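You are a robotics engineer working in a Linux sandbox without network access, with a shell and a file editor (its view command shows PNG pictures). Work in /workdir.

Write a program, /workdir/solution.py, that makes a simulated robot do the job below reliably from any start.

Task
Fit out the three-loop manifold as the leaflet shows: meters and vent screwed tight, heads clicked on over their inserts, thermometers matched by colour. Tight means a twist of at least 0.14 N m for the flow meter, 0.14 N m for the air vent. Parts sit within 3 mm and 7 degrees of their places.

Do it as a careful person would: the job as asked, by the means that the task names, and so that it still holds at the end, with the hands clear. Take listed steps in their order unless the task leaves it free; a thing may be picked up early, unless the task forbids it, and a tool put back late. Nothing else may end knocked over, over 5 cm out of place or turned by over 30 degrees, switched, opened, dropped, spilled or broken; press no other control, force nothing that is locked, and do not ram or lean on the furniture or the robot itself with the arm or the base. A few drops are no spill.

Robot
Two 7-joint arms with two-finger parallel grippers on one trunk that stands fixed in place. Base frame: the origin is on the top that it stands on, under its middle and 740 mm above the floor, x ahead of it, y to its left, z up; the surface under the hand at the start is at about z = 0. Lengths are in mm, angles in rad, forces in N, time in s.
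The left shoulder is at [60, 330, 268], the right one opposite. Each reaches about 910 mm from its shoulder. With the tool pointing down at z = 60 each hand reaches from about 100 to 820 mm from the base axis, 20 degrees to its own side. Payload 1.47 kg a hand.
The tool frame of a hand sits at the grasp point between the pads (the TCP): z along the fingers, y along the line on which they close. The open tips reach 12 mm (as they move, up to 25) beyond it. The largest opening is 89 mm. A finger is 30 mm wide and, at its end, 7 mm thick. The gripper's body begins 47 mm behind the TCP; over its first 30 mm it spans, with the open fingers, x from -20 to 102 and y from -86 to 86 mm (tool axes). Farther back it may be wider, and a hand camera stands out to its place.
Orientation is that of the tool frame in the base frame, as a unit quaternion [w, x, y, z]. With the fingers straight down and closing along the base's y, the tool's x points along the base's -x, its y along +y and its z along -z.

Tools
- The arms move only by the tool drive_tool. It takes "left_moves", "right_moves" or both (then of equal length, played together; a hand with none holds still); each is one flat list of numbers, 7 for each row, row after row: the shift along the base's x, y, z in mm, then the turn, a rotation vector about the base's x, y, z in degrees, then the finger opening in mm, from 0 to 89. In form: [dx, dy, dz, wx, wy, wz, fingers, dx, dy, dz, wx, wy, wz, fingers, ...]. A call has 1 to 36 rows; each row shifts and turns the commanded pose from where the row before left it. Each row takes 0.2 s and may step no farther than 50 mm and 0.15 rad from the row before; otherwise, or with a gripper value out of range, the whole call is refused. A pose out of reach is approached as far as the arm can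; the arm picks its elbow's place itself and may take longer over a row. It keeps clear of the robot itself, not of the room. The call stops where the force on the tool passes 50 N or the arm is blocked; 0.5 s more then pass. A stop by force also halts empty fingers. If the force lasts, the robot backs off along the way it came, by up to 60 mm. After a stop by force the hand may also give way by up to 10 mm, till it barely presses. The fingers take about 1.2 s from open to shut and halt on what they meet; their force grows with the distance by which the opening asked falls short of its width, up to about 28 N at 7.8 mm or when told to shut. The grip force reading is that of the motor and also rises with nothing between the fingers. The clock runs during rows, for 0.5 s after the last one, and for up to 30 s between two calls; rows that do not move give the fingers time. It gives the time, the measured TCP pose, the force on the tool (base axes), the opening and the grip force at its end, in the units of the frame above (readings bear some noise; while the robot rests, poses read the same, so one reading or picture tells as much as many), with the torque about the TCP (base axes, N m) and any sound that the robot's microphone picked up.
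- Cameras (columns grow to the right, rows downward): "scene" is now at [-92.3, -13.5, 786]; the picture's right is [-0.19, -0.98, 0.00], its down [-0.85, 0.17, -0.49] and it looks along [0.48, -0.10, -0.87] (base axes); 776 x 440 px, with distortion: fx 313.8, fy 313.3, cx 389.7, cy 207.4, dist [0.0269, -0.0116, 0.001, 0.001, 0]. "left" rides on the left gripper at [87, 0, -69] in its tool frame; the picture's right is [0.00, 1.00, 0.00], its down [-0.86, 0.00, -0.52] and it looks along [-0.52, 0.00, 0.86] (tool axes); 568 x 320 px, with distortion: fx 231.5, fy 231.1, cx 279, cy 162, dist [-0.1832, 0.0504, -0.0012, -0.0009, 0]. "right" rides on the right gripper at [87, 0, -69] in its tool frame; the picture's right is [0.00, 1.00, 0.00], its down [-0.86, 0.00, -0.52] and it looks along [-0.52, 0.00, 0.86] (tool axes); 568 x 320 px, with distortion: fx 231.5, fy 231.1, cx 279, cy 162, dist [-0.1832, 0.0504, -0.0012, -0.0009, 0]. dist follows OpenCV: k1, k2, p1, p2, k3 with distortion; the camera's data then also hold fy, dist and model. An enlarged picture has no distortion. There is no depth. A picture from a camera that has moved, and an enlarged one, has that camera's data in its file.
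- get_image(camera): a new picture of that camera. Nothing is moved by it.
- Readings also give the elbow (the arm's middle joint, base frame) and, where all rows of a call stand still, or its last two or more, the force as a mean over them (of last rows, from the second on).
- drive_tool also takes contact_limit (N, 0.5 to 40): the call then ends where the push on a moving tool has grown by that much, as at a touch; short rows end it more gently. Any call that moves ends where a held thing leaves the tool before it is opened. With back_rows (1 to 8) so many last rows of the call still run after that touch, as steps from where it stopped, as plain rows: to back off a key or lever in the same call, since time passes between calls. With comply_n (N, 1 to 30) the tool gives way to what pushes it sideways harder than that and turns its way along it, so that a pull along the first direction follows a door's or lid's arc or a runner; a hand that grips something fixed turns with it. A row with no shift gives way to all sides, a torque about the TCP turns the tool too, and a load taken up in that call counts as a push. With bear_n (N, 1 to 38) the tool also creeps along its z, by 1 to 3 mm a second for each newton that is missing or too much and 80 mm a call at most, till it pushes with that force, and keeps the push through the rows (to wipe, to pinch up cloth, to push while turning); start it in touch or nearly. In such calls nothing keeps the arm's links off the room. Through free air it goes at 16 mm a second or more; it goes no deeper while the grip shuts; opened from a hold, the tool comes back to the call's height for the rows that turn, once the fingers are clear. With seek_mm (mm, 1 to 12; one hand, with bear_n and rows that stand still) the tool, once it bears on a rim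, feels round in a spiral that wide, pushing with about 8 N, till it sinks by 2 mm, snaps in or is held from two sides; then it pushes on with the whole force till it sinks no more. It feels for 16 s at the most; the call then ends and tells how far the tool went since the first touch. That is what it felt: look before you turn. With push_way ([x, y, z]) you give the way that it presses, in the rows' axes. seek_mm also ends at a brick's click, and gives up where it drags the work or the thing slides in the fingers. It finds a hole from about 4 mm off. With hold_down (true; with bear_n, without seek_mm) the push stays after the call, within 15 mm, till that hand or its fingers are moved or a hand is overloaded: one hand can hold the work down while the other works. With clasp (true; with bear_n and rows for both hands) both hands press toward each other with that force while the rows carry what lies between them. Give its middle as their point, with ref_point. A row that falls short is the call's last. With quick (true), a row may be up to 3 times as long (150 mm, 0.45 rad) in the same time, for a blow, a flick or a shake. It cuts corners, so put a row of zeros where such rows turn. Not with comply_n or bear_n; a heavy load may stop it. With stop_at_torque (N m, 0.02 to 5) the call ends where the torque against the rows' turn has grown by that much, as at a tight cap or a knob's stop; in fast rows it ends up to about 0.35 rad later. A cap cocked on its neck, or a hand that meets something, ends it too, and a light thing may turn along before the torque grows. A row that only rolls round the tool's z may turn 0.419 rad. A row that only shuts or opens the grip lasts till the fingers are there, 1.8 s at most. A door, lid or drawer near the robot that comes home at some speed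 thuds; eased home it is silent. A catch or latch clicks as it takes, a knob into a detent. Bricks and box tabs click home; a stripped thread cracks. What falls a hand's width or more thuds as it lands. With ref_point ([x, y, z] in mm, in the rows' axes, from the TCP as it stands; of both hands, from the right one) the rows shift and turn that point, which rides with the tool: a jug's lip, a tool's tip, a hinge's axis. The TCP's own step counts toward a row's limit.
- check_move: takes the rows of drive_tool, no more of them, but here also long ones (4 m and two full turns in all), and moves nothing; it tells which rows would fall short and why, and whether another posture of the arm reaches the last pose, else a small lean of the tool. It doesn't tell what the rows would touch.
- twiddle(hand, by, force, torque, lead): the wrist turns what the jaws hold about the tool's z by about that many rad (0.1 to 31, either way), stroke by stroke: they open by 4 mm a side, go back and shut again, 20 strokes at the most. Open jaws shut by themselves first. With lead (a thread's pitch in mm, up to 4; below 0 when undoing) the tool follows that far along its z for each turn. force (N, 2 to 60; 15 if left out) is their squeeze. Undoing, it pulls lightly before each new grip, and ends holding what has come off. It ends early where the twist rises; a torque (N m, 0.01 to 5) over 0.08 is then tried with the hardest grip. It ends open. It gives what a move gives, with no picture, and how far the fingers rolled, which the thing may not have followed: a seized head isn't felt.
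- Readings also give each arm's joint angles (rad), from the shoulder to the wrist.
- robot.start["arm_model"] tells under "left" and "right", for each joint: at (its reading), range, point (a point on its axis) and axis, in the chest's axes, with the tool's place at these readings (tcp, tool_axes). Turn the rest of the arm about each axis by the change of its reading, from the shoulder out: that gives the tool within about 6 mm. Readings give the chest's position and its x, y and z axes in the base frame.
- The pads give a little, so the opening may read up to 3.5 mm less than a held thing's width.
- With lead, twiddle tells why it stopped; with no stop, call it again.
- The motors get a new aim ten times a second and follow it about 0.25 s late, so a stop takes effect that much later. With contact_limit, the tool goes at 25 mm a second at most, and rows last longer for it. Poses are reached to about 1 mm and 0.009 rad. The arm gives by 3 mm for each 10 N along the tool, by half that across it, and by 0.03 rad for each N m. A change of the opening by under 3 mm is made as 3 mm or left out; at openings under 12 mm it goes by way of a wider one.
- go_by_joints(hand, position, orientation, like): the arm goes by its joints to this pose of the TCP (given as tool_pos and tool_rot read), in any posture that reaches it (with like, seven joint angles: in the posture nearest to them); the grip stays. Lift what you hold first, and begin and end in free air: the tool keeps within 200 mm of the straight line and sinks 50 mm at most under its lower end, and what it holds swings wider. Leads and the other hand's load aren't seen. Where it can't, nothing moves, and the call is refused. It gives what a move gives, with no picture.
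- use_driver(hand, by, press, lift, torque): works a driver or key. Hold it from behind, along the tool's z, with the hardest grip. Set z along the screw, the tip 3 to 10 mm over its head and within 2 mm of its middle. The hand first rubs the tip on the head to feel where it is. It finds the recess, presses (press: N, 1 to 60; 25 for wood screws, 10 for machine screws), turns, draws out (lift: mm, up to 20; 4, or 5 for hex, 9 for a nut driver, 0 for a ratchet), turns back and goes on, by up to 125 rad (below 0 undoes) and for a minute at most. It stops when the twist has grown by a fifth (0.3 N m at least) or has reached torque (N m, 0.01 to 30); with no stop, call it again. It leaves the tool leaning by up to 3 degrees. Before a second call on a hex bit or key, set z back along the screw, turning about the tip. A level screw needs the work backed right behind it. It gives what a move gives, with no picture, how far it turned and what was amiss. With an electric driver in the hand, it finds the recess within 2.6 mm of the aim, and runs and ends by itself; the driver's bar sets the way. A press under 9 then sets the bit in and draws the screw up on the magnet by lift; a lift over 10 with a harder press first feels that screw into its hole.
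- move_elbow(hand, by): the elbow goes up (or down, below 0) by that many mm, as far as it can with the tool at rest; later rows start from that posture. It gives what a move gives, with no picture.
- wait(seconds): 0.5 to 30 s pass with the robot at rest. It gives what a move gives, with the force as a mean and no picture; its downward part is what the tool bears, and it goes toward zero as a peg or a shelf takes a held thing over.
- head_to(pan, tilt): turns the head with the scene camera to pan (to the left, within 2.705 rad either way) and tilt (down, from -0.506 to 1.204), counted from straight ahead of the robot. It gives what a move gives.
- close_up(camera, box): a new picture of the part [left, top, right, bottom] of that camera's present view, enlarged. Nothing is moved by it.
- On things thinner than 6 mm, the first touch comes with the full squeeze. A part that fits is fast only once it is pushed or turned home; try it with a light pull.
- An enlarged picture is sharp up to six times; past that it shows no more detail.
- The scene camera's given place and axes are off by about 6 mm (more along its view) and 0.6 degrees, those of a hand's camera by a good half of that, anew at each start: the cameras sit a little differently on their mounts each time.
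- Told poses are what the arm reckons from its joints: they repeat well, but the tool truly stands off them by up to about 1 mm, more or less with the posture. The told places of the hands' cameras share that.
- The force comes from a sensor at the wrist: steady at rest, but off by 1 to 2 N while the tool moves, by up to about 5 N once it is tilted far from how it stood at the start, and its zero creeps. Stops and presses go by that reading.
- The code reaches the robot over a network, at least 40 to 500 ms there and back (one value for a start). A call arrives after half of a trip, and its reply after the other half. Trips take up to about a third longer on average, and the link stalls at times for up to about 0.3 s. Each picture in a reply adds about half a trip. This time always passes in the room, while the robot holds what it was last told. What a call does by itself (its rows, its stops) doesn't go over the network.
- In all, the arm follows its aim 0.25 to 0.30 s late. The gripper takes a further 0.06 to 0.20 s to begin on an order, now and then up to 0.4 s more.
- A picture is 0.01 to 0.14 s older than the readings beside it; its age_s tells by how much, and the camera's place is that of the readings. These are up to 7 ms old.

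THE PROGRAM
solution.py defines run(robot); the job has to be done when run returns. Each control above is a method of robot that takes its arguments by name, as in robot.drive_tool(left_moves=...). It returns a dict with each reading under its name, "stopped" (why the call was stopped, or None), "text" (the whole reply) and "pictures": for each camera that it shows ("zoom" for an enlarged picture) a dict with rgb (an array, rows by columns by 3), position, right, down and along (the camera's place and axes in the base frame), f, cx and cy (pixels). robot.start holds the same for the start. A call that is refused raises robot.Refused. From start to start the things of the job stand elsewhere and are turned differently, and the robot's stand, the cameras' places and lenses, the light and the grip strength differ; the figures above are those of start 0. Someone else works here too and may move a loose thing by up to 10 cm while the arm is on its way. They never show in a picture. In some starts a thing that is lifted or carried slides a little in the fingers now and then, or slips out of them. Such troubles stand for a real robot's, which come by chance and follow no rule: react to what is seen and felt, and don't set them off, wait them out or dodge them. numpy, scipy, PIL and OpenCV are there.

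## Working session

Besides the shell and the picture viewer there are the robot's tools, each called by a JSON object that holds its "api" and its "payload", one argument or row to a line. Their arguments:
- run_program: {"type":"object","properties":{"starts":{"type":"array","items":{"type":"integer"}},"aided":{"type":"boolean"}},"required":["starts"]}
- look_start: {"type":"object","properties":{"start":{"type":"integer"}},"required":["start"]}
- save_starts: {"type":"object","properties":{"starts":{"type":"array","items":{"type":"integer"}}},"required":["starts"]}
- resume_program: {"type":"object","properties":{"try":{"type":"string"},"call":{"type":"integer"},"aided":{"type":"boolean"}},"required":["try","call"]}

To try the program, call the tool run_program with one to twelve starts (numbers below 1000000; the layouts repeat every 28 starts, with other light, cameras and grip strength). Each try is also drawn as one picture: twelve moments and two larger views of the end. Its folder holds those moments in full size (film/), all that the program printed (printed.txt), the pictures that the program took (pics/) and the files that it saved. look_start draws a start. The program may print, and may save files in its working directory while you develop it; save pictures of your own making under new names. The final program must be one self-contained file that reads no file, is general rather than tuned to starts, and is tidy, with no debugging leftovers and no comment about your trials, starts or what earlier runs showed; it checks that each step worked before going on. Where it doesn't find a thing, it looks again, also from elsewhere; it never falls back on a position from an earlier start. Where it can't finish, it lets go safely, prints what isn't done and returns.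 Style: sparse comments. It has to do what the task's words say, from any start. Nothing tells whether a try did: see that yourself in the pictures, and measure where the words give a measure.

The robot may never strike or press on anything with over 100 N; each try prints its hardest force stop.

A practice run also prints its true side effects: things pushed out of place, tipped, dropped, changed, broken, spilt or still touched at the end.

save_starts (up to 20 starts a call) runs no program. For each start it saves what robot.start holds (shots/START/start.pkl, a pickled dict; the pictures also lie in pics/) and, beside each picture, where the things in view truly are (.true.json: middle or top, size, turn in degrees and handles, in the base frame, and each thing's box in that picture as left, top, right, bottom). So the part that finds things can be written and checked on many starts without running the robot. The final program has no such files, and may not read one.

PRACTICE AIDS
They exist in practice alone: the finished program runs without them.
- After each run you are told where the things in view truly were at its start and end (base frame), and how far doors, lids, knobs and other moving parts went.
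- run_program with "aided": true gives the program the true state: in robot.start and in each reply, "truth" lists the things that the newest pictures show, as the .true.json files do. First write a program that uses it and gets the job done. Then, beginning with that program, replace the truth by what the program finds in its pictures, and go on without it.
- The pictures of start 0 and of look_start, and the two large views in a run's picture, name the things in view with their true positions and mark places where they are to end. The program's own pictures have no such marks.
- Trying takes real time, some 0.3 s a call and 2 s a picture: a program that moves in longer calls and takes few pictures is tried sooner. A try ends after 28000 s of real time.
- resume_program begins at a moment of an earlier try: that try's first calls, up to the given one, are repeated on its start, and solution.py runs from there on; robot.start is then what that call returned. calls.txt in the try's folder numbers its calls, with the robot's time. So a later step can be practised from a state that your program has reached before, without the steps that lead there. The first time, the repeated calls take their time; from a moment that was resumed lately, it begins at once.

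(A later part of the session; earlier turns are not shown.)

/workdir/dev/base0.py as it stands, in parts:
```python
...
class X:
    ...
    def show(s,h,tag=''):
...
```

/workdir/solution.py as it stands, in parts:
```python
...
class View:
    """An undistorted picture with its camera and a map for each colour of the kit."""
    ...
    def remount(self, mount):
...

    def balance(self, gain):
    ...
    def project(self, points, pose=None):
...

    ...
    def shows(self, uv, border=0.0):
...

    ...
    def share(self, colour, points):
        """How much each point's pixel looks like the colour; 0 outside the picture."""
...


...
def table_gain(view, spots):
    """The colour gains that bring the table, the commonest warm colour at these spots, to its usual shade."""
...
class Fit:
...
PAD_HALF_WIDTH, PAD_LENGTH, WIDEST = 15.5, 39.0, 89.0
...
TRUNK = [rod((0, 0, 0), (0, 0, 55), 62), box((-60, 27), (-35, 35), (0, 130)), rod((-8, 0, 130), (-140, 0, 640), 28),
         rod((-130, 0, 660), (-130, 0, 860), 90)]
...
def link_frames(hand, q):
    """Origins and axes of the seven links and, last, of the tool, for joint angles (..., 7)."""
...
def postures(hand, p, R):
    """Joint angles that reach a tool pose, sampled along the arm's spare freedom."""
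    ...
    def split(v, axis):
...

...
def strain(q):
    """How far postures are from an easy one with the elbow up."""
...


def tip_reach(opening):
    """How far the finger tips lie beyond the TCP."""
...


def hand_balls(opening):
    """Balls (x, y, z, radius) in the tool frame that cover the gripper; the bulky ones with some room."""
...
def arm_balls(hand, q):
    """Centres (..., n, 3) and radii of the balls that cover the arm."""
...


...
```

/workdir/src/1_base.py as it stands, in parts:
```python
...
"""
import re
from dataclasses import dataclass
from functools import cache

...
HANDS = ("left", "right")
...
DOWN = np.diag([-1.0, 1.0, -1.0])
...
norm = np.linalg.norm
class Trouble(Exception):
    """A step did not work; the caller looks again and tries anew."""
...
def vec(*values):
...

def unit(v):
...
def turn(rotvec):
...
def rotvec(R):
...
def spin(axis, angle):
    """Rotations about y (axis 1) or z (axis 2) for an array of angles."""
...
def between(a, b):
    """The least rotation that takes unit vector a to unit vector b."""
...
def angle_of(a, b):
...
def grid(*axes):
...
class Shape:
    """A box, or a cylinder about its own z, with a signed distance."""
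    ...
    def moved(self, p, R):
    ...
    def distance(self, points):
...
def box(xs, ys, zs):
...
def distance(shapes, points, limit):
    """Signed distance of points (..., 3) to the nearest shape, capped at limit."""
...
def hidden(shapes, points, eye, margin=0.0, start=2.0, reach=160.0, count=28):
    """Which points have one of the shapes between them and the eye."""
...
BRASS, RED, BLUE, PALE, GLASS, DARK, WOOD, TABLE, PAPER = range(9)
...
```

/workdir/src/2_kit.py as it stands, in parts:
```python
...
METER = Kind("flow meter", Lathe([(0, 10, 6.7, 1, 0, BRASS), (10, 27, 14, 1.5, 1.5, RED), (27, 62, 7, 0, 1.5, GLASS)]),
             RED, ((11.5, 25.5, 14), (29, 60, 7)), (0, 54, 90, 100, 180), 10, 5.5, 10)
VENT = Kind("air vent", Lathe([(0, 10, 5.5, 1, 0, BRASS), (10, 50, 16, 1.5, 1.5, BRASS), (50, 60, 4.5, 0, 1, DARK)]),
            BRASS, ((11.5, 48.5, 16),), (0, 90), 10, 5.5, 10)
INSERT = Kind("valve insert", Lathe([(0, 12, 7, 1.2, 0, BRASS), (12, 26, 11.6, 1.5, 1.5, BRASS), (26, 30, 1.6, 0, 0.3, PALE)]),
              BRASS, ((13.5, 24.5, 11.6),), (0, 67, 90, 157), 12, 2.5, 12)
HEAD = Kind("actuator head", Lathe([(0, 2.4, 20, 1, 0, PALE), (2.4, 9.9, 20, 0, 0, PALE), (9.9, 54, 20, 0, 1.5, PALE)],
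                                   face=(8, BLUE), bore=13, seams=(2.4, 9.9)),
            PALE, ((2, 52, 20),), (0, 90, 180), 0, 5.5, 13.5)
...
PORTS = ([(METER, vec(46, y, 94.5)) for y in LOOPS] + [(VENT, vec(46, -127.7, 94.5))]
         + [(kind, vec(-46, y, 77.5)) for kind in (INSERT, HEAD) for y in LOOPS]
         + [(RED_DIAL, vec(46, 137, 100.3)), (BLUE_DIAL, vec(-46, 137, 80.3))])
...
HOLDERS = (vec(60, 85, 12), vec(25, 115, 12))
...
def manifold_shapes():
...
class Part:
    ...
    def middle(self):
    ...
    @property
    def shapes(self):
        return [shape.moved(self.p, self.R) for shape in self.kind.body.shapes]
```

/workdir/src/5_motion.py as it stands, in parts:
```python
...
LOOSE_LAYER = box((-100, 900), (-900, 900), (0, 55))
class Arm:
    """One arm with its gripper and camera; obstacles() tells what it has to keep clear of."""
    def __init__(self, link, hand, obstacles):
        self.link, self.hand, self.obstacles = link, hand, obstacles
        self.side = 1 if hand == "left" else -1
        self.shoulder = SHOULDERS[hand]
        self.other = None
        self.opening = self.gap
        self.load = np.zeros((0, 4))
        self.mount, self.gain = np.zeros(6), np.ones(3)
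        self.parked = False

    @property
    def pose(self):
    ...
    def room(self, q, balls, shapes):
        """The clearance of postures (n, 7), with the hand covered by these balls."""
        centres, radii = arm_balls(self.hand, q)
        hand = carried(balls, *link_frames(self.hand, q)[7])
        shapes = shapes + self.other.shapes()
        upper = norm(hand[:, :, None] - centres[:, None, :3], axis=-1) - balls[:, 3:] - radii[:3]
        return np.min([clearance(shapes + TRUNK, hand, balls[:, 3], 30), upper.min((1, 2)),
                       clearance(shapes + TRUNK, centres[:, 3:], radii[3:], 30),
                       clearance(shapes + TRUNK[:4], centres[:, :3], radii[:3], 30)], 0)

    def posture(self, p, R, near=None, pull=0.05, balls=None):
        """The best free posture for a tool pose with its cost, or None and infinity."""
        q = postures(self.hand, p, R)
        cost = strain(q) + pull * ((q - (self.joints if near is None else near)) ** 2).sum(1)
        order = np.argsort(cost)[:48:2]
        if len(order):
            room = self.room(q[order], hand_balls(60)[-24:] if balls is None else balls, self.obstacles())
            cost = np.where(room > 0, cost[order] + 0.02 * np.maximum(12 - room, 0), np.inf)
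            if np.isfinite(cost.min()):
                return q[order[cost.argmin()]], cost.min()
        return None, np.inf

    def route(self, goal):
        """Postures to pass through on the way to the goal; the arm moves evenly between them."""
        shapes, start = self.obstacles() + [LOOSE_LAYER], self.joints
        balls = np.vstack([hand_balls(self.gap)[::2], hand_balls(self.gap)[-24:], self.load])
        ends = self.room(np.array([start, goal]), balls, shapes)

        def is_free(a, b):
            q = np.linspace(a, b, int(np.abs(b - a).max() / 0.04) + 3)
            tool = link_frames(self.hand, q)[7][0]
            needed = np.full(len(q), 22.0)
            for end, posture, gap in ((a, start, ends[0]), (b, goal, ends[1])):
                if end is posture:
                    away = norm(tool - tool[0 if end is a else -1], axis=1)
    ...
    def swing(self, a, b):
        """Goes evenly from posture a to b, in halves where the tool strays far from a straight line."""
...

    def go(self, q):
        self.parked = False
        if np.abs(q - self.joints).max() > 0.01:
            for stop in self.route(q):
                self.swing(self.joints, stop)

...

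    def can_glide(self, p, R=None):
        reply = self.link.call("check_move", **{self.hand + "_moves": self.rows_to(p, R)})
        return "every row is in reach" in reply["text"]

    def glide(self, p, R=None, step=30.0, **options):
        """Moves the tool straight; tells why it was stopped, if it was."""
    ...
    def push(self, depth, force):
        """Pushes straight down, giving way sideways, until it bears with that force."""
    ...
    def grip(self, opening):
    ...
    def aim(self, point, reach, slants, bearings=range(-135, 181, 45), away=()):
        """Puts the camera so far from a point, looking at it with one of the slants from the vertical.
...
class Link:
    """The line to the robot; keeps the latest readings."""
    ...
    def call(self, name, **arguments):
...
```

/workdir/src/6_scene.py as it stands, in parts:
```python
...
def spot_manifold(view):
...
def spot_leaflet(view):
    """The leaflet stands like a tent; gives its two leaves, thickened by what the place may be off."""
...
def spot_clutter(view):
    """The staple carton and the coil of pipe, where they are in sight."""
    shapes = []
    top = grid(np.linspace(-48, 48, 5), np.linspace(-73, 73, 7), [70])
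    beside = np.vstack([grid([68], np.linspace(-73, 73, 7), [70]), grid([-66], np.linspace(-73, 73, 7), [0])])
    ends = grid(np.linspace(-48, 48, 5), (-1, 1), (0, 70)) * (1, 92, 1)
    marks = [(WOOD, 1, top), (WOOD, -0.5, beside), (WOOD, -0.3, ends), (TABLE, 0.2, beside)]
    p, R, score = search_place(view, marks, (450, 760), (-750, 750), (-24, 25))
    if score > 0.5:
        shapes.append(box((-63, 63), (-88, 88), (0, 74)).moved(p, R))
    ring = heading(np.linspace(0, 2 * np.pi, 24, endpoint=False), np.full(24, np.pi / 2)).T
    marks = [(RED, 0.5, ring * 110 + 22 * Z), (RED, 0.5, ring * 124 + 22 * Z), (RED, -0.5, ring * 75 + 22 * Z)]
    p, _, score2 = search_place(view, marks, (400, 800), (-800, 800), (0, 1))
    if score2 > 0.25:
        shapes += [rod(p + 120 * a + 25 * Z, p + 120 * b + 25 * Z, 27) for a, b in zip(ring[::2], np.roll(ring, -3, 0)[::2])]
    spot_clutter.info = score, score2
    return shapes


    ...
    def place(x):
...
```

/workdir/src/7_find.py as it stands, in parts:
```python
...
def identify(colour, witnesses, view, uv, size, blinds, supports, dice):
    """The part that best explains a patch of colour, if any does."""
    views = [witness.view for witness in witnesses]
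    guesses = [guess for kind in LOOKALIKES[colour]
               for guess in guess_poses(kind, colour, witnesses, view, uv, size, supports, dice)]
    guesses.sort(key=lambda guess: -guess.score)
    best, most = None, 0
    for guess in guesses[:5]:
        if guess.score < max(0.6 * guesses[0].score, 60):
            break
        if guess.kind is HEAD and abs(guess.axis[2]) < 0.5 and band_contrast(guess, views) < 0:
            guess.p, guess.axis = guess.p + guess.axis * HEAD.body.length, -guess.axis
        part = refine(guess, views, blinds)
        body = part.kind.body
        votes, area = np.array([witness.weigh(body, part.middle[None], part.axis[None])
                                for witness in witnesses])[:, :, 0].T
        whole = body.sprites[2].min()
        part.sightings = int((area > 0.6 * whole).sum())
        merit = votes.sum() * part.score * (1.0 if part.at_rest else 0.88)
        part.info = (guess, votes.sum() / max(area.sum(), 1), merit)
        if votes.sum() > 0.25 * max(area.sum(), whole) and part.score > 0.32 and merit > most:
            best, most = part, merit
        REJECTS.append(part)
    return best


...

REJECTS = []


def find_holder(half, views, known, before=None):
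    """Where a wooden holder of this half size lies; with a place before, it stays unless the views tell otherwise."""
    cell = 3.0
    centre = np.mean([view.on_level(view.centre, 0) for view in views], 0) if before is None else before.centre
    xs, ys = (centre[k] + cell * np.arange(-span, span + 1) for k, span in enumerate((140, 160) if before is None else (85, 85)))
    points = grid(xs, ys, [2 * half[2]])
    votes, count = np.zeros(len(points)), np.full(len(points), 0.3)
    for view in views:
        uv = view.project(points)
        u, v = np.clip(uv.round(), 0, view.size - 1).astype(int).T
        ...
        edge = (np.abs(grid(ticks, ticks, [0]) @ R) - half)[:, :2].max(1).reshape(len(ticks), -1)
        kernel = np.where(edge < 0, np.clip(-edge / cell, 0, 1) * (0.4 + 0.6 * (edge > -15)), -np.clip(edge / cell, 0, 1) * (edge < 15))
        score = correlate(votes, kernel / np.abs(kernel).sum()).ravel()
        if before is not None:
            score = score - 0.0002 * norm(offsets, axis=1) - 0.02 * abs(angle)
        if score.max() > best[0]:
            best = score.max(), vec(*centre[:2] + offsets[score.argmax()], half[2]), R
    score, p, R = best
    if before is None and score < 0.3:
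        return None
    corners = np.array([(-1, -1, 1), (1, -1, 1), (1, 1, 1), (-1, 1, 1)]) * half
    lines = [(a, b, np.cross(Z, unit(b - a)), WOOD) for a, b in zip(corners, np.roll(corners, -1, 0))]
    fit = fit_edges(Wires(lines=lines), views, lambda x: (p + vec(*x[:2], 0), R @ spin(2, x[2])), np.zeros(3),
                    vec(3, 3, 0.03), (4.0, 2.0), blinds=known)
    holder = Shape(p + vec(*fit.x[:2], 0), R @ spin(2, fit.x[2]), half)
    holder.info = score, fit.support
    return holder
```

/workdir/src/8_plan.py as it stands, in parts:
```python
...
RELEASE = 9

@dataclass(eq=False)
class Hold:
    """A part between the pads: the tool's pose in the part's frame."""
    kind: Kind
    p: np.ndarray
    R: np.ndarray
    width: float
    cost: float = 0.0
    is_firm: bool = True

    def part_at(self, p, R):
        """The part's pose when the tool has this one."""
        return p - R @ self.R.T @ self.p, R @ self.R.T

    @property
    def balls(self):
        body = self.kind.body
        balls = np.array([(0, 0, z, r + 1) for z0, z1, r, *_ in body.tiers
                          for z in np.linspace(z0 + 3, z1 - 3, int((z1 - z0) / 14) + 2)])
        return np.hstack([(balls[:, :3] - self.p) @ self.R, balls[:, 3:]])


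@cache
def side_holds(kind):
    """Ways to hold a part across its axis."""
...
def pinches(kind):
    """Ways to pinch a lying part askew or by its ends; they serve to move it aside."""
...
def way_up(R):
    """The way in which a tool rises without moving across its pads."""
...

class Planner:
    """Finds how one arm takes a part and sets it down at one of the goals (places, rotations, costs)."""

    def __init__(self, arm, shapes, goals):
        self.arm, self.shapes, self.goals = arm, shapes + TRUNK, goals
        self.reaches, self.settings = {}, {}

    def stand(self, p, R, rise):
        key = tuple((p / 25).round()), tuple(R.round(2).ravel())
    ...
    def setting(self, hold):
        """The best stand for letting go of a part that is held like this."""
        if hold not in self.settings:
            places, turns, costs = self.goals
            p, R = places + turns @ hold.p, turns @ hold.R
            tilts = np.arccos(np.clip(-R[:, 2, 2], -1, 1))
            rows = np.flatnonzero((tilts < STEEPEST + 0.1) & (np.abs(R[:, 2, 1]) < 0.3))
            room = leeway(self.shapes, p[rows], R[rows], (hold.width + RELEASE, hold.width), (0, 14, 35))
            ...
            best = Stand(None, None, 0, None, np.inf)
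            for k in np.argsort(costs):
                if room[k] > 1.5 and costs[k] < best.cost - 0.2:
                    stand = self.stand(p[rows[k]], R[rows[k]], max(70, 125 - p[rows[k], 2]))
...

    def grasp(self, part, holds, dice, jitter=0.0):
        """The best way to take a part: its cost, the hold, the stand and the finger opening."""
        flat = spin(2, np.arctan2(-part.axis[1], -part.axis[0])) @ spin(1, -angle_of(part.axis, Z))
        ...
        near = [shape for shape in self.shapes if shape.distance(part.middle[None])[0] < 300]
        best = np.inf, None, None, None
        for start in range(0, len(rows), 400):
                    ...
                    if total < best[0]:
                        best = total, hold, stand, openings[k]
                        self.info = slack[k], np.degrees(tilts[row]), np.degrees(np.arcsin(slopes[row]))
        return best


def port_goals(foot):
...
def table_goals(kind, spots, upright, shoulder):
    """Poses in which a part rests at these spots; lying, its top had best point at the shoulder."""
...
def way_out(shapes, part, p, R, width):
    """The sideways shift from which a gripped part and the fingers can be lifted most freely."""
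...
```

```bash
cd /workdir && cp -r src /tmp/src_backup && python3 - <<'E'
import re
def sub(f,a,b,n=1):
    s=open(f).read(); assert s.count(a)>=1,(f,a); open(f,'w').write(s.replace(a,b,n))
f='src/5_motion.py'
sub(f,'''        self.other = None
        self.opening = self.gap
        self.load = np.zeros((0, 4))
        self.mount, self.gain = np.zeros(6), np.ones(3)
        self.parked = False
''','''        self.other = None
        self.opening = self.gap
        self.hold, self.above = None, None
        self.mount, self.gain = np.zeros(6), np.ones(3)
        aside = postures(hand, self.shoulder + vec(-20, self.side * 400, 90), spin(2, -self.side * np.pi / 2) @ DOWN)
        self.rest = aside[strain(aside).argmin()]
''')
sub(f,'''    def shapes(self):
        """The arm and its gripper where they are now, as obstacles."""
        frames = link_frames(self.hand, self.joints)
        centres, _ = arm_balls(self.hand, self.joints)
''','''    @property
    def is_parked(self):
        return norm(self.pose[0] - link_frames(self.hand, self.rest)[7][0]) < 10

    def shapes(self, q):
        """The arm and its gripper in this posture, as obstacles."""
        frames = link_frames(self.hand, q)
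        centres, _ = arm_balls(self.hand, q)
''')
sub(f,'''        shapes = shapes + self.other.shapes()
''','')
sub(f,'''    def posture(self, p, R, near=None, pull=0.05, balls=None):
        """The best free posture for a tool pose with its cost, or None and infinity."""''','''    def posture(self, p, R, near=None, pull=0.05):
        """The best free posture for a tool pose while the other arm is parked, with its cost; or None and infinity."""''')
sub(f,'''hand_balls(60)[-24:] if balls is None else balls, self.obstacles())''','''hand_balls(60)[-24:], self.obstacles() + self.other.shapes(self.other.rest))''')
sub(f,'''        shapes, start = self.obstacles() + [LOOSE_LAYER], self.joints
        balls = np.vstack([hand_balls(self.gap)[::2], hand_balls(self.gap)[-24:], self.load])
''','''        shapes, start = self.obstacles() + self.other.shapes(self.other.joints) + [LOOSE_LAYER], self.joints
        load = [self.hold.balls] if self.hold else []
        balls = np.vstack([hand_balls(self.gap)[::2], hand_balls(self.gap)[-24:]] + load)
''')
s=open(f).read()
a=s.index('    def go(self, q):'); b=s.index('    def can_glide')
s=s[:a]+'''    def travel(self, q):
        self.withdraw()
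        if np.abs(q - self.joints).max() > 0.01:
            for stop in self.route(q):
                self.swing(self.joints, stop)

    def park(self):
        if not self.is_parked:
            self.travel(self.rest)

    def go(self, q):
        self.other.park()
        self.travel(q)

    def hover(self, stand):
        """Goes to the place from which the hand comes straight down to a stand."""
        q, _ = self.posture(stand.p + stand.rise * way_up(stand.R), stand.R, near=stand.q, pull=2.0)
        if q is None:
            raise Trouble(f"the {self.hand} arm cannot reach {stand.p.round()}")
        self.go(q)
        if not self.can_glide(stand.p, stand.R):
            raise Trouble(f"the {self.hand} arm cannot come down at {stand.p.round()}")
        self.above = self.pose[0][2]

    def withdraw(self):
        """Rises to the height at which the hand last hovered."""
        if self.above is not None:
            p, R = self.pose
            if p[2] < self.above - 3:
                way = way_up(R)
                if self.glide(p + way * (self.above - p[2]) / way[2], step=10, contact_limit=15):
                    raise Trouble(f"the {self.hand} hand was stopped on its way up")
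            self.above = None

    def rows_to(self, p, R=None, step=30.0):
        here, now = self.pose
        twist = np.zeros(3) if R is None else rotvec(R @ now.T)
        count = int(np.ceil(np.clip(max(norm(p - here) / step, norm(twist) / 0.12), 1, 36)))
        return [*((p - here) / count).tolist(), *np.degrees(twist / count).tolist(), float(self.opening)] * count

    def drive(self, rows, **options):
        return self.link.call("drive_tool", **{self.hand + "_moves": rows}, **options)

'''+s[b:]
open(f,'w').write(s)
f='src/8_plan.py'
sub(f,'''class Planner:''','''@dataclass
class Grasp:
    """How an arm takes a part, and where it lets go of it."""
    cost: float
    arm: Arm = None
    hold: Hold = None
    opening: float = 0.0
    stand: Stand = None
    setting: Stand = None


class Planner:''')
sub(f,'''"""The best way to take a part: its cost, the hold, the stand and the finger opening."""''','''"""The best way to take a part by one of these holds."""''')
sub(f,"best = np.inf, None, None, None","best = Grasp(np.inf)")
s=open(f).read().replace('best[0]','best.cost'); open(f,'w').write(s)
sub(f,'''                        best = total, hold, stand, openings[k]
                        self.info = slack[k], np.degrees(tilts[row]), np.degrees(np.arcsin(slopes[row]))
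''','''                        best = Grasp(total, self.arm, hold, openings[k], stand, self.setting(hold))
''')
f='src/7_find.py'
sub(f,"        part.info = (guess, votes.sum() / max(area.sum(), 1), merit)\n","")
sub(f,"        REJECTS.append(part)\n","")
sub(f,"\nREJECTS = []\n","")
sub(f,'''    holder = Shape(p + vec(*fit.x[:2], 0), R @ spin(2, fit.x[2]), half)
    holder.info = score, fit.support
    return holder
''','''    return Shape(p + vec(*fit.x[:2], 0), R @ spin(2, fit.x[2]), half)
''')
f='src/6_scene.py'
sub(f,"    spot_clutter.info = score, score2\n","")
s=open(f).read().replace('score2','score'); open(f,'w').write(s)
f='src/2_kit.py'
sub(f,'''    @property
    def shapes(self):''','''    @cached_property
    def shapes(self):''')
sub('src/1_base.py','from functools import cache','from functools import cache, cached_property')
sub('src/1_base.py','from dataclasses import dataclass','from dataclasses import dataclass, replace')
E
cat > src/9_bench.py <<'E'


# ---------------------------------------------------------------- keeping track of the table

UNSEEN = [box((120, 800), (-800, 800), (0, 150)), box((430, 800), (-520, 520), (0, 265))]
TABLE_CELLS = grid(np.arange(0, 561, 35), np.arange(-770, 771, 35), [15])
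CREDIBLE = 0.45


@dataclass(eq=False)
class Port:
    """A place on the manifold, with the part that stands in it."""
    kind: Kind
    mouth: np.ndarray
    part: Part = None
    is_done: bool = False

    def foot(self, depth):
        return self.mouth - depth * Z

    def fill(self, depth):
        self.part = Part(self.kind, self.foot(depth), Z)


class Bench:
    """What is known of the things on the table, and the ways to look for them."""

    def __init__(self, robot):
        self.link = Link(robot)
        self.dice = np.random.default_rng(0)
        self.manifold, self.clutter = [], UNSEEN
        self.holders, self.parts, self.ports = [], [], []
        self.overview, self.last_seen = None, {}
        self.arms = [Arm(self.link, hand, self.obstacles) for hand in HANDS]
        self.arms[0].other, self.arms[1].other = self.arms[::-1]

    def fixtures(self):
        """All that is known to be neither wood nor a loose part."""
        fitted = [shape for port in self.ports if port.part for shape in port.part.shapes]
        return self.manifold[1:] + self.clutter + fitted

    def obstacles(self, but=None):
        loose = [shape for part in self.parts for shape in part.shapes]
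        shapes = self.manifold[:1] + self.fixtures() + self.holders + loose
        return [shape for shape in shapes if not but or shape not in but.shapes]

    def arms_for(self, point):
        """The arms that may reach a point, the nearer one first."""
        arms = sorted(self.arms, key=lambda arm: norm(arm.shoulder - point))
        return [arm for arm in arms if norm(arm.shoulder - point) < 820]

    def look(self, arm, point, reach, half_height, slants, bearings=None, away=()):
        if bearings is None:
            bearings = np.arange(-180, 180, 45) + self.dice.uniform(0, 45)
        arm.aim(point, reach, slants, bearings, away)
        arm.grip(WIDEST)
        view = arm.view(point, half_height)
        view.blinds += arm.shapes(arm.joints)[:1]
        return view

    def scan(self, arm, cells, first, slants):
        """Gives views that together show these cells of the table, beginning near a point."""
        while len(cells) > 1:
            seed = cells[norm(cells - first, axis=1).argmin()]
            point = cells[norm(cells - seed, axis=1) < 190].mean(0)
            try:
                view = self.look(arm, point, 400, 135, slants)
            except Trouble:
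                cells = cells[(norm(cells - point, axis=1) > 60) & (norm(cells - seed, axis=1) > 40)]
                continue
            tried = norm(cells - point, axis=1) < max(50, norm(cells - point, axis=1).min() + 1)
            cells = cells[~tried & ~self.in_sight(view, cells)]
            yield view

    def in_sight(self, view, points):
        blinds = view.blinds + self.fixtures() + TRUNK
        return view.shows(view.project(points), 22) & ~hidden(blinds, points, view.eye, 0, 8, view.eye[2], 60)

    def cells(self):
        """The cells of the table on which a part may lie."""
        return TABLE_CELLS[distance(self.clutter + TRUNK, TABLE_CELLS, 10) > 5]

    def find_manifold(self):
        """A first place for the manifold from the head's camera; notes what stands round it."""
        height, width = self.link.state["pictures"]["scene"]["rgb"].shape[:2] if False else self.link.robot.start["pictures"]["scene"]["rgb"].shape[:2]
        for pan, tilt in ((0.0, 0.98), (0.35, 1.1), (-0.35, 1.1)):
            self.link.call("head_to", pan=pan, tilt=tilt)
            reply = self.link.call("close_up", camera="scene", box=[0, 0, width, height])
            view = View(next(iter(reply["pictures"].values())), "scene", np.ones(3), np.zeros(6))
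            view.balance(table_gain(view, grid(np.arange(60, 450, 15), np.arange(-450, 450, 15), [0])))
            p, R, score = spot_manifold(view)
            if score > 3:
                self.overview, self.clutter = view, spot_leaflet(view) + spot_clutter(view)
                self.manifold = [shape.moved(p, R) for shape in manifold_shapes()]
                return p, R
        raise Trouble("the manifold is not to be seen")

    def view_ports(self, arm, middle):
        """Views of the empty manifold from all round, which also show how the camera sits on the hand."""
        views = []
        for bearing, reach, slants in ((-125, 290, (0, 22)), (-45, 220, (22, 35)), (45, 220, (0, 22)),
                                       (125, 290, (22, 35))):
            for spread in (0, 25, 50):
                with suppress(Trouble):
                    views.append(self.look(arm, middle, reach, 100, slants, {bearing - spread, bearing + spread}))
                    break
        return views

    def take_stock(self):
        """Finds the manifold, the holders and the parts."""
        for arm in self.arms * 2:
            with suppress(Trouble):
                arm.park()
        p, R = self.find_manifold()
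        cells = self.cells()
        cells = cells[(np.abs(cells[:, 1] - p[1]) < 620) & (distance(self.manifold[:1], cells, 10) > 3.1)]
        close, wide = [], {}
        for arm in self.arms:
            close += self.view_ports(arm, p + R @ vec(0, 10, 85))
            own = cells[((cells[:, 1] - p[1]) * arm.side > 150) & (cells[:, 0] > 20) & (cells[:, 0] < 500)]
            wide[arm] = list(self.scan(arm, own, p, (0, 20, 35)))
            arm.gain = np.median([table_gain(view, own * (1, 1, 0)) for view in wide[arm]], 0)
        spotted = p
        p, R, mounts = fit_manifold(close, p, R)
        self.manifold = [shape.moved(p, R) for shape in manifold_shapes()]
        self.clutter = [shape.moved(p - spotted, np.eye(3)) for shape in self.clutter]
        self.ports = [Port(kind, p + R @ mouth) for kind, mouth in PORTS]
        for arm, views in wide.items():
            arm.mount = mounts[arm.hand]
            for view in views:
                view.remount(arm.mount)
                view.balance(arm.gain)
        for half in HOLDERS:
            known = self.obstacles() + TRUNK
            found = [find_holder(half, views, known) for views in wide.values()]
            score, holder = max(found, key=lambda choice: choice[0])
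            if score > 0.3:
                self.holders.append(holder)
        for views in wide.values():
            self.note(views)

    def note(self, views, near=None):
        """Takes in the parts that these views show; gives them."""
        found = find_parts(views, self.fixtures() + TRUNK, self.holders + self.manifold[:1], self.dice, near)
        found = [part for part in found if distance(self.clutter + TRUNK, part.middle, 10) > 0]
        for old in list(self.parts):
            same = [new for new in found if norm(new.middle - old.middle) < (28 if new.kind is old.kind else 14)]
            for new in same:
                new.failures = old.failures
            if same and same[0].sightings < 2 and same[0].score < min(0.5, old.score):
                found.remove(same[0])
            elif same or (near and norm((old.middle - near[0])[:2]) < 70
                          and all(self.in_sight(view, old.middle[None])[0] for view in views)):
                self.parts.remove(old)
        self.parts += found
        return found

    def inspect(self, point):
        """Takes a close look at a place from two sides; gives the parts that are there."""
        for arm in self.arms_for(point):
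            with suppress(Trouble):
                views = [self.look(arm, point, 300, 85, (0, 20, 35))]
                views.append(self.look(arm, point, 290, 85, (22, 35, 0, 48), away=[views[0].eye]))
                break
        else:
            raise Trouble(f"no camera can be aimed at {point.round()}")
        for k, holder in enumerate(self.holders):
            if holder.distance(point[None])[0] < 70:
                known = [shape for shape in self.obstacles() + TRUNK if shape is not holder]
                self.holders[k] = find_holder(holder.half, views, known, holder)[1]
        return self.note(views, (point, 110))

    def search(self, kind):
        """Looks over the table until a part of this kind turns up, first where one was last seen."""
        first = self.last_seen.get(kind, self.manifold[0].centre)
        cells = self.cells()
        slants = (0, 20, 35) if self.dice.random() < 0.5 else (20, 35, 0)
        for radius in (140, 330, 2000):
            inside = norm((cells - first)[:, :2], axis=1) < radius
            ring, cells = cells[inside], cells[~inside]
            for arm in self.arms_for(first * (1, 1, 0)) if radius < 2000 else self.arms:
                own = ring[ring[:, 1] * arm.side >= 0] if radius > 140 else ring
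                for view in self.scan(arm, own, first, slants):
                    if any(part.kind is kind and part.score > 0.4 for part in self.note([view])):
                        return

    def promise(self, part):
        """How good a choice a part is to be taken next."""
        room = distance(self.obstacles(but=part) + TRUNK, part.middle, 60)
        return room + 300 * min(part.score, 0.55) - 40 * part.failures

    def check(self, guess, least=CREDIBLE):
        """The part at a guess, freshly measured, or None."""
        found = [part for part in self.inspect(guess.middle) if part.kind is guess.kind and part.score > least
                 and part.sightings and norm((part.middle - guess.middle)[:2]) < 45]
        if guess in self.parts:
            self.parts.remove(guess)
        if guess.score > CREDIBLE:
            self.last_seen[guess.kind] = guess.middle
        return min(found, key=lambda part: norm(part.middle - guess.middle), default=None)

    def locate(self, kind):
        """A loose part of this kind, freshly measured."""
        for attempt in range(6):
            guesses = [part for part in self.parts if part.kind is kind]
            if not any(guess.score > 0.4 for guess in guesses) and (attempt or not guesses):
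                self.search(kind)
                guesses = [part for part in self.parts if part.kind is kind]
            if not guesses:
                break
            part = self.check(max(guesses, key=self.promise), CREDIBLE - 0.02 * attempt)
            if part:
                return part
        raise Trouble(f"no {kind.name} is to be found")

    def free_spots(self, arm, part):
        """Places on the bare table, near a part and handy for this arm, at which it can be put down."""
        spots = grid(np.arange(100, 480, 25), np.arange(-650, 651, 25), [20])
        room = distance(self.obstacles(but=part) + TRUNK, spots, 110)
        bare = self.overview.share(TABLE, spots[:, None] + grid((-45, 0, 45), (-45, 0, 45), [-20])).mean(1)
        stretch = np.maximum(np.abs(norm((spots - arm.shoulder)[:, :2], axis=1) - 380) - 70, 0)
        cost = 0.002 * norm(spots - part.middle, axis=1) - 0.02 * room + 0.008 * stretch - bare
        chosen = []
        for k in np.argsort(cost):
            if room[k] > 60 and len(chosen) < 3 and all(norm(spots[k] - other) > 70 for other in chosen):
                chosen.append(spots[k])
        return chosen
E
python3 - <<'E'
def sub(f,a,b,n=1):
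    s=open(f).read(); assert s.count(a)>=1,(f,a); open(f,'w').write(s.replace(a,b,n))
f='/workdir/src/9_bench.py'
sub(f,'''self.link.state["pictures"]["scene"]["rgb"].shape[:2] if False else ''','')
sub(f,'{bearing - spread, bearing + spread}','(bearing - spread, bearing + spread)')
f='/workdir/src/7_find.py'
sub(f,'''    if before is None and score < 0.3:
        return None
''','')
sub(f,"    return Shape(p + vec(*fit.x[:2], 0), R @ spin(2, fit.x[2]), half)","    return score, Shape(p + vec(*fit.x[:2], 0), R @ spin(2, fit.x[2]), half)")
sub(f,'''"""Where a wooden holder of this half size lies; with a place before, it stays unless the views tell otherwise."""''','''"""The best match for a wooden holder of this half size, and its shape. It leans to the place it had before."""''')
sub('/workdir/src/1_base.py','import re\n','from contextlib import suppress\n')
E
cat > src/9_job.py <<'E'


# ---------------------------------------------------------------- the job

TWIST, LEAD = 0.28, 1.5     # N m to which threads are tightened, mm per turn
APPROACH = 26               # height over a mouth at which a held part is measured for the last time
DETOUR = 2.5                # cost of putting a part down and taking it anew


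def fit_hold(hold, view, p, R):
    """The hold as a view from the hand at this pose shows it; the part may have slid between the pads."""
    foot, axes = hold.part_at(p, R)
    pivot = p + 12 * R[:, 2]

    def pose_of(x):
        twist = turn(R[:, 1] * x[3])
        return pivot + R @ x[:3] + twist @ (foot - pivot), twist @ axes

    best = fit_edges(hold.kind.body, [view], pose_of, np.zeros(4), vec(1.2, 0.3, 1.2, 0.02), (2.5, 1.2))
    if best.support < 0.75:
        sag = unit(-R[2] * (1, 0, 1))
        starts = [vec(*sag * slide, angle) for slide, angle in grid((0, 6), (-0.2, 0, 0.2))]
        fits = [fit_edges(hold.kind.body, [view], pose_of, x, vec(4, 0.3, 4, 0.15), (4, 2, 1.2)) for x in starts]
        best = max([best] + fits, key=lambda fit: fit.support + 0.08 * (fit is best))
    if best.support < 0.3:
        return hold
    foot, axes = pose_of(best.x)
    return replace(hold, p=(p - foot) @ axes, R=axes.T @ R)


class Fitter:
    """Brings the parts to their ports one by one and fastens them."""

    def __init__(self, robot):
        self.bench = Bench(robot)

    def fit_out(self):
        bench = self.bench
        bench.take_stock()
        for port in bench.ports:
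            self.complete(port)

    def complete(self, port):
        for attempt in range(14):
            try:
                if port.part is None:
                    self.fetch(port, attempt)
                if port.part:
                    return self.fasten(port)
            except Trouble as trouble:
                print(f"{port.kind.name}: {trouble}")
                self.recover()
        raise Trouble(f"a {port.kind.name} could not be fitted")

    def recover(self):
        """Leaves both hands empty and in free air."""
        for arm in self.bench.arms:
            with suppress(Trouble):
                if self.still_holds(arm):
                    self.put_down(arm)
            with suppress(Trouble):
                if arm.hold:
                    self.release(arm)
                arm.withdraw()
            arm.above = None

    # ------------------------------------------------------------ taking and putting

    def fetch(self, port, attempt):
        """Brings a part nearer to its port: into it if it can be gripped for that, else to a better place."""
        bench = self.bench
        part = bench.locate(port.kind)
        jitter = 0.5 * min(part.failures, 3)
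        goals = port_goals(port.foot(port.kind.entry))
        direct = min((Planner(arm, bench.obstacles(but=part), goals).grasp(part, side_holds(part.kind), bench.dice, jitter)
                      for arm in bench.arms_for(part.middle)), key=lambda grasp: grasp.cost)
        aside = self.plan_aside(part, jitter) if direct.cost > DETOUR + 1 else direct
        part.failures += 1
        if direct.arm and direct.cost <= aside.cost + DETOUR + 0.3 * attempt:
            self.take(part, direct)
            self.set_in(direct.arm, port, direct.setting)
        elif aside.arm:
            self.take(part, aside)
            self.put_down(aside.arm, aside.setting)
        else:
            self.unblock(part)

    def table_planner(self, arm, part):
        goals = table_goals(part.kind, self.bench.free_spots(arm, part), part.axis[2] > 0.75, arm.shoulder)
        return Planner(arm, self.bench.obstacles(but=part), goals)

    def plan_aside(self, part, jitter):
        holds = side_holds(part.kind) + pinches(part.kind)
        return min((self.table_planner(arm, part).grasp(part, holds, self.bench.dice, jitter)
                    for arm in self.bench.arms_for(part.middle)), key=lambda grasp: grasp.cost)

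    def unblock(self, part):
        raise Trouble("it cannot be gripped")

    def take(self, part, grasp):
        bench, arm, hold, stand = self.bench, grasp.arm, grasp.hold, grasp.stand
        arm.hover(stand)
        arm.grip(grasp.opening)
        shapes = bench.obstacles(but=part)
        seen = refine(part, [arm.view(part.middle, 55)], shapes)
        shift = (seen.middle - part.middle) @ stand.R[:, 1]
        if seen.score < 0.25 and not part.failures > 2 or abs(shift) > 4:
            raise Trouble("it is no longer where it was")
        target = stand.p + stand.R[:, 1] * shift * (seen.score > 0.4) * 0.7
        arm.glide(target + stand.rise * way_up(stand.R), stand.R)
        if arm.glide(target, step=3, contact_limit=4) and norm(arm.pose[0] - target) > 2.5:
            raise Trouble("the fingers met something on their way down")
        gap = arm.grip(0)
        if not (hold.width - 4 < gap < hold.width + 2 if hold.is_firm else gap > 8):
            arm.grip(max(grasp.opening, gap + 4))
            raise Trouble(f"the fingers shut to {gap:.0f} mm, not on the part as planned")
        p, R = arm.pose
        miss = (p - stand.p) @ R * (1, 0, 1)
        arm.hold = replace(hold, p=hold.p + hold.R @ miss)
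        bench.parts.remove(part)
        if distance(bench.holders, part.p + 3 * part.axis, 1) > 0:
            way = way_out(shapes, part, p, R, hold.width)
            if way.any():
                arm.glide(p + way + 3 * Z, step=3, contact_limit=6)
        arm.withdraw()

    def still_holds(self, arm):
        if arm.hold and arm.gap < 6:
            self.bench.last_seen[arm.hold.kind] = arm.pose[0]
            arm.hold = None
        return arm.hold is not None

    def measure_hold(self, arm):
        """Checks how the part sits in the fingers; tells how far its foot has strayed from what was thought."""
        if not self.still_holds(arm):
            raise Trouble("it slipped out of the fingers")
        p, R = arm.pose
        foot, axes = arm.hold.part_at(p, R)
        if arm.hold.is_firm:
            arm.hold = fit_hold(arm.hold, arm.view(foot + axes[:, 2] * arm.hold.kind.body.length / 2, 45), p, R)
        return norm(arm.hold.part_at(p, R)[0] - foot)

    def held_part(self, arm):
        foot, axes = arm.hold.part_at(*arm.pose)
        return Part(arm.hold.kind, foot, axes[:, 2], CREDIBLE + 0.2)

    def release(self, arm, port=None):
        """Opens the fingers; the part is then in the port, or loose."""
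        if port:
            port.fill(min(port.mouth[2] - self.held_part(arm).p[2], port.kind.seat))
        else:
            self.bench.parts.append(self.held_part(arm))
        arm.hold = None
        arm.grip(min(arm.gap + RELEASE, WIDEST))

    def put_down(self, arm, stand=None):
        if stand is None:
            arm.withdraw()
            self.measure_hold(arm)
            part = self.held_part(arm)
            stand = min((self.table_planner(arm, replace(part, axis=axis)).setting(arm.hold) for axis in (X, Z)),
                        key=lambda choice: choice.cost)
            if stand.p is None:
                raise Trouble("there is no place to put it down")
        arm.hover(stand)
        arm.glide(stand.p + 22 * way_up(stand.R), stand.R, step=10, contact_limit=5)
        arm.glide(stand.p - 5 * way_up(stand.R), step=2, contact_limit=3)
        if self.still_holds(arm):
            self.release(arm)
        arm.withdraw()

    def line_up(self, arm, foot):
        """The tool pose at which the held part stands upright with its foot at this point."""
        p, R = arm.pose
        R = between(arm.hold.part_at(p, R)[1][:, 2], Z) @ R
        return foot + R @ arm.hold.R.T @ arm.hold.p, R

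    def set_in(self, arm, port, stand):
        """Puts the held part into the mouth of its port and lets go."""
        kind = port.kind
        if self.measure_hold(arm) > 4:
            stand = Planner(arm, self.bench.obstacles(), port_goals(port.foot(kind.entry))).setting(arm.hold)
            if stand.p is None:
                raise Trouble("it has slid too far in the fingers")
        arm.hover(stand)
        for _ in range(3):
            if arm.glide(*self.line_up(arm, port.foot(-APPROACH)), step=10, contact_limit=5):
                raise Trouble("it met something over the manifold")
            self.measure_hold(arm)
            p, R = self.line_up(arm, port.foot(-APPROACH + 4))
            arm.glide(p, R, step=3)
            arm.glide(p - (APPROACH + kind.entry) * Z, step=1.8, contact_limit=3)
            arm.push(9, 7)
            if not self.still_holds(arm):
                port.fill(kind.entry)
                raise Trouble("it slipped out of the fingers over the port")
            if port.mouth[2] - self.held_part(arm).p[2] > (-4 if kind is HEAD else 1.5):
                self.release(arm, port)
                return arm.withdraw()
        raise Trouble("it does not go into the port")

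    # ------------------------------------------------------------ fastening

    def come_over(self, port):
        """Brings a hand, pointing down, over the part in a port; gives its arm."""
        bench, kind = self.bench, port.kind
        hold = Hold(kind, Z * self.grip_height(kind), DOWN, 2 * kind.grips[0][2])
        if kind.colour != BRASS and kind is not METER:
            hold = Hold(kind, Z * (kind.body.length + tip_reach(0)), DOWN, 0)
        goals = port_goals(port.foot(kind.seat))
        stands = {arm: Planner(arm, bench.obstacles(but=port.part), goals).setting(hold)
                  for arm in bench.arms_for(port.mouth)}
        for arm in sorted(stands, key=lambda arm: stands[arm].cost + 1.5 * arm.is_parked):
            if stands[arm].p is not None:
                with suppress(Trouble):
                    arm.hover(stands[arm])
                    return arm
        raise Trouble("no hand gets over its port")

    @staticmethod
    def grip_height(kind):
        """The height of the TCP over the foot of a part that is gripped from above."""
        low, high, radius = kind.grips[0]
        return max(low + 1, high - 24) + tip_reach(2 * radius)

    def feel(self, arm, port):
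        """Sets the finger tips on the part in a port; tells how far it stands above its seat."""
        opening, top = (8, 26) if port.kind is INSERT else (0, port.kind.body.length)
        seated = port.foot(port.kind.seat) + (top + tip_reach(opening)) * Z
        arm.glide(seated + (port.kind.seat + 12) * Z, step=12, contact_limit=4)
        arm.grip(opening)
        arm.glide(seated - 6 * Z, step=1.5, contact_limit=2.5)
        excess = arm.pose[0][2] - seated[2]
        if excess < -4:
            port.part = None
            self.bench.last_seen[port.kind] = port.mouth
            raise Trouble("it is not in its port")
        port.fill(port.kind.seat - excess)
        return excess

    def clasp(self, arm, port):
        """Brings the open fingers down round the part in a port."""
        arm.glide(arm.pose[0] + 7 * Z)
        arm.grip(2 * port.kind.grips[0][2] + 13)
        target = port.part.p + self.grip_height(port.kind) * Z
        if arm.glide(target, step=3, contact_limit=4) and norm(arm.pose[0] - target) > 2.5:
            raise Trouble("the fingers do not get round it")

    def screw(self, arm, port):
        self.clasp(arm, port)
        for _ in range(3):
            reply = self.bench.link.call("twiddle", hand=arm.hand, by=25, force=15, torque=TWIST, lead=LEAD)
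            arm.opening = arm.gap
            if "rose to the torque" in reply["text"]:
                return
        raise Trouble("it does not get tight")

    def fasten(self, port):
        """Screws or presses the part in a port home, and feels that it is."""
        kind = port.kind
        arm = self.come_over(port)
        excess = self.feel(arm, port)
        if kind in (METER, VENT):
            self.screw(arm, port)
            excess = self.feel(arm, port)
        elif kind is INSERT:
            if excess > 4:
                self.clasp(arm, port)
                arm.grip(0)
                arm.push(18, 20)
                arm.grip(36)
                self.feel(arm, port)
            arm.push(26, 36)
            excess = self.feel(arm, port)
        elif kind is HEAD:
            arm.push(26, 36)
            excess = self.feel(arm, port)
        elif excess > 2:
            arm.push(excess + 4, 8)
            excess = self.feel(arm, port)
        arm.withdraw()
        if excess > 2:
            raise Trouble(f"it stands {excess:.0f} mm above its seat")
        port.is_done = True


def run(robot):
    fitter = Fitter(robot)
    try:
        fitter.fit_out()
    except Trouble as trouble:
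        print(f"Stopped: {trouble}")
        fitter.recover()
    for arm in fitter.bench.arms:
        with suppress(Trouble):
            arm.park()
    missing = [kind.name for k, (kind, _) in enumerate(PORTS)
               if not fitter.bench.ports or not fitter.bench.ports[k].is_done]
    print("Not done: " + ", ".join(missing) if missing else "The manifold is fitted out.")
E
cat > dev/harness.py <<'E'
# ---- dev harness
import pickle as _pk, time as _tm, traceback as _tb, os as _os
_LOG = open('log.txt', 'w'); _S = dict(truth=[], pic=0, n=0, link=None); _os.makedirs('dump', exist_ok=True)
def L(*a):
    t = _S['link'].state['t'] if _S['link'] else 0
    print(f"{t:6.1f} #{_S['n']}", *a, file=_LOG, flush=True)
def _r(v, d=1): return np.round(np.asarray(v, float), d).tolist()
def _sh(s): return (s.centre, s.R, s.half, s.is_round)
def _vw(v): return dict(camera=v.camera, told=v.told, f=v.f, centre=v.centre, jpg=cv2.imencode('.png', v.raw)[1], eye=v.eye, R=v.R, gain=v.gain_, blinds=[_sh(s) for s in v.blinds], truth=v.truth_)
def _pt(p): return (p.kind.name, p.p, p.axis, p.score, p.at_rest, p.sightings)
def _dump(tag, **k):
    name = f"{tag}_{_S['n']}_{len(_os.listdir('dump'))}"; _pk.dump(k, open(f'dump/{name}.pkl', 'wb')); return name
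def _true(name, c, truth=None):
    T = [t for t in (truth or _S['truth']) if t['name'] == name]
    if not T: return 'T?'
    t = min(T, key=lambda t: norm(np.subtract(t['centre'], c)))
    return f"err {_r(c - np.array(t['centre']))} Ttilt {t['tilt']}"
def _ps(p, truth=None): return f"{p.kind.name} {_r(p.middle, 0)} tilt {np.degrees(angle_of(p.axis, Z)):.0f} sc {p.score:.2f} n{p.sightings} rest{int(p.at_rest)} {_true(p.kind.name, p.middle, truth)}"
_call = Link.call
def _c(self, name, **k):
    _S['link'] = self
    try: r = _call(self, name, **k)
    except Trouble as e: L('  REFUSED', name, e); raise
    _S['n'] += 1
    if r.get('truth') and r.get('pictures'): _S['truth'] = r['truth']
    h = k.get('hand') or ('left' if 'left_moves' in k else 'right' if 'right_moves' in k else None)
    ex = [l[:110] for l in r['text'].split('\n') if l.startswith(('stopped', 'heard', 'fingers rolled', 'strokes')) or 'went since' in l]
    if name == 'check_move':
        if 'every row' not in r['text']: L('  check', r['text'][:300])
    elif h:
        mv = k.get(h + '_moves'); d = _r(np.reshape(mv, (-1, 7)).sum(0)[:6]) if mv else ''
        L('   ', name[:5], h[0], d, {a: b for a, b in k.items() if a not in ('hand', 'position', 'orientation', 'like') and 'moves' not in a} or '', '->', r[h + '_tool_pos'], 'gap', r[h + '_finger_gap'], 'F', r[h + '_ft_force'], ex or '')
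    return r
Link.call = _c
_bal = View.balance
def _b(self, gain): self.gain_ = np.array(gain); self.truth_ = getattr(self, 'truth_', _S['truth']); _bal(self, gain)
View.balance = _b
_fp = find_parts
def find_parts(views, known, supports, dice, near=None):
    t0 = _tm.process_time(); out = _fp(views, known, supports, dice, near); truth = [t for v in views for t in v.truth_]
    L('FIND', len(views), near and _r(near[0], 0), f'{_tm.process_time() - t0:.1f}s', _dump('find', views=[_vw(v) for v in views], known=[_sh(s) for s in known], supports=[_sh(s) for s in supports], near=near, out=[_pt(p) for p in out]))
    for p in out: L('      ', _ps(p, truth))
    return out
_fh = find_holder
def find_holder(half, views, known, before=None):
    s, h = _fh(half, views, known, before); L('HOLDER', _r(half), f'{s:.2f}', _r(h.centre), f'{np.degrees(rotvec(h.R)[2]):.0f}', _true('valve holder' if half[0] > 50 else 'meter holder', h.centre, [t for v in views for t in v.truth_])); return s, h
_fm = fit_manifold
def fit_manifold(views, p, R):
    o = _fm(views, p, R); L('MANIFOLD', len(views), _r(p), _r(o[0]), _r(np.degrees(rotvec(o[1])[2])), {h: _r(m * (1, 1, 1, 57, 57, 57), 2) for h, m in o[2].items()}); return o
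_fo = fit_hold
def fit_hold(hold, view, p, R):
    global fit_edges
    fe = fit_edges; fits = []
    def spy(*a, **k): f = fe(*a, **k); fits.append(f); return f
    fit_edges = spy
    try: new = _fo(hold, view, p, R)
    finally: fit_edges = fe
    m = lambda h: h.part_at(p, R)[0] + h.part_at(p, R)[1][:, 2] * h.kind.body.length / 2
    L('HOLD', hold.kind.name, 'sup', _r([f.support for f in fits], 2), 'n', fits[0].count, 'dfoot', _r(new.part_at(p, R)[0] - hold.part_at(p, R)[0]), 'dang', _r(np.degrees(angle_of(new.R[2], hold.R[2]))), 'before', _true(hold.kind.name, m(hold)), 'after', _true(hold.kind.name, m(new)), 'tilt', _r(np.degrees(angle_of(new.part_at(p, R)[1][:, 2], Z))),
      _dump('hold', view=_vw(view), p=p, R=R, hold=(hold.kind.name, hold.p, hold.R, hold.width), new=(new.p, new.R)))
    return new
def _wrap(cls, name, show):
    f = getattr(cls, name)
    def g(self, *a, **k):
        L(name.upper(), show(self, *a, **k))
        try: out = f(self, *a, **k)
        except Trouble as e: L('!!', name, e); raise
        if isinstance(out, float): L('  =', name, round(out, 1))
        return out
    setattr(cls, name, g)
_tl = lambda R: f"tilt {np.degrees(np.arccos(-R[2, 2])):.0f}"
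_wrap(Fitter, 'take', lambda s, part, g: f"{_ps(part)} arm {g.arm.hand} cost {g.cost:.1f} w {g.hold.width} firm {g.hold.is_firm} open {g.opening} at {_r(g.stand.p)} {_tl(g.stand.R)} set {_r(g.setting.p)} {_tl(g.setting.R)}")
_wrap(Fitter, 'fetch', lambda s, port, n: f"{port.kind.name} {n}")
_wrap(Fitter, 'set_in', lambda s, arm, port, st: _r(port.mouth))
_wrap(Fitter, 'put_down', lambda s, *a: '')
_wrap(Fitter, 'unblock', lambda s, *a: '')
_wrap(Fitter, 'release', lambda s, arm, port=None: port and f"foot {_r(s.held_part(arm).p - port.mouth)}")
_wrap(Fitter, 'fasten', lambda s, port: port.kind.name)
_wrap(Fitter, 'feel', lambda s, *a: '')
_wrap(Fitter, 'recover', lambda s: '')
_wrap(Bench, 'search', lambda s, kind: kind.name)
_rf = refine
def refine(part, views, blinds):
    out = _rf(part, views, blinds)
    import sys
    if sys._getframe(1).f_code.co_name != 'identify':
        L('LAST', _ps(out), 'shift', _r(out.middle - part.middle), _dump('last', views=[_vw(v) for v in views], part=_pt(part), out=_pt(out), blinds=[_sh(s) for s in blinds]))
    return out
_run = run
def run(robot):
    t0 = _tm.time()
    try: _run(robot)
    except Exception: L(_tb.format_exc()); print(_tb.format_exc()[-900:])
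    print(f"sim {_S['link'].state['t']:.0f} real {_tm.time() - t0:.0f} cpu {_tm.process_time():.0f}")
E
python3 dev/build.py 9 dev/harness.py && cd /tmp && python3 -c "
import runpy,time;t=time.time();g=runpy.run_path('/workdir/solution.py');print(time.time()-t)" && python3 -m pyflakes /workdir/solution.py 2>&1 | head
```

```text
0.5672121047973633
python3.13: No module named pyflakes
```

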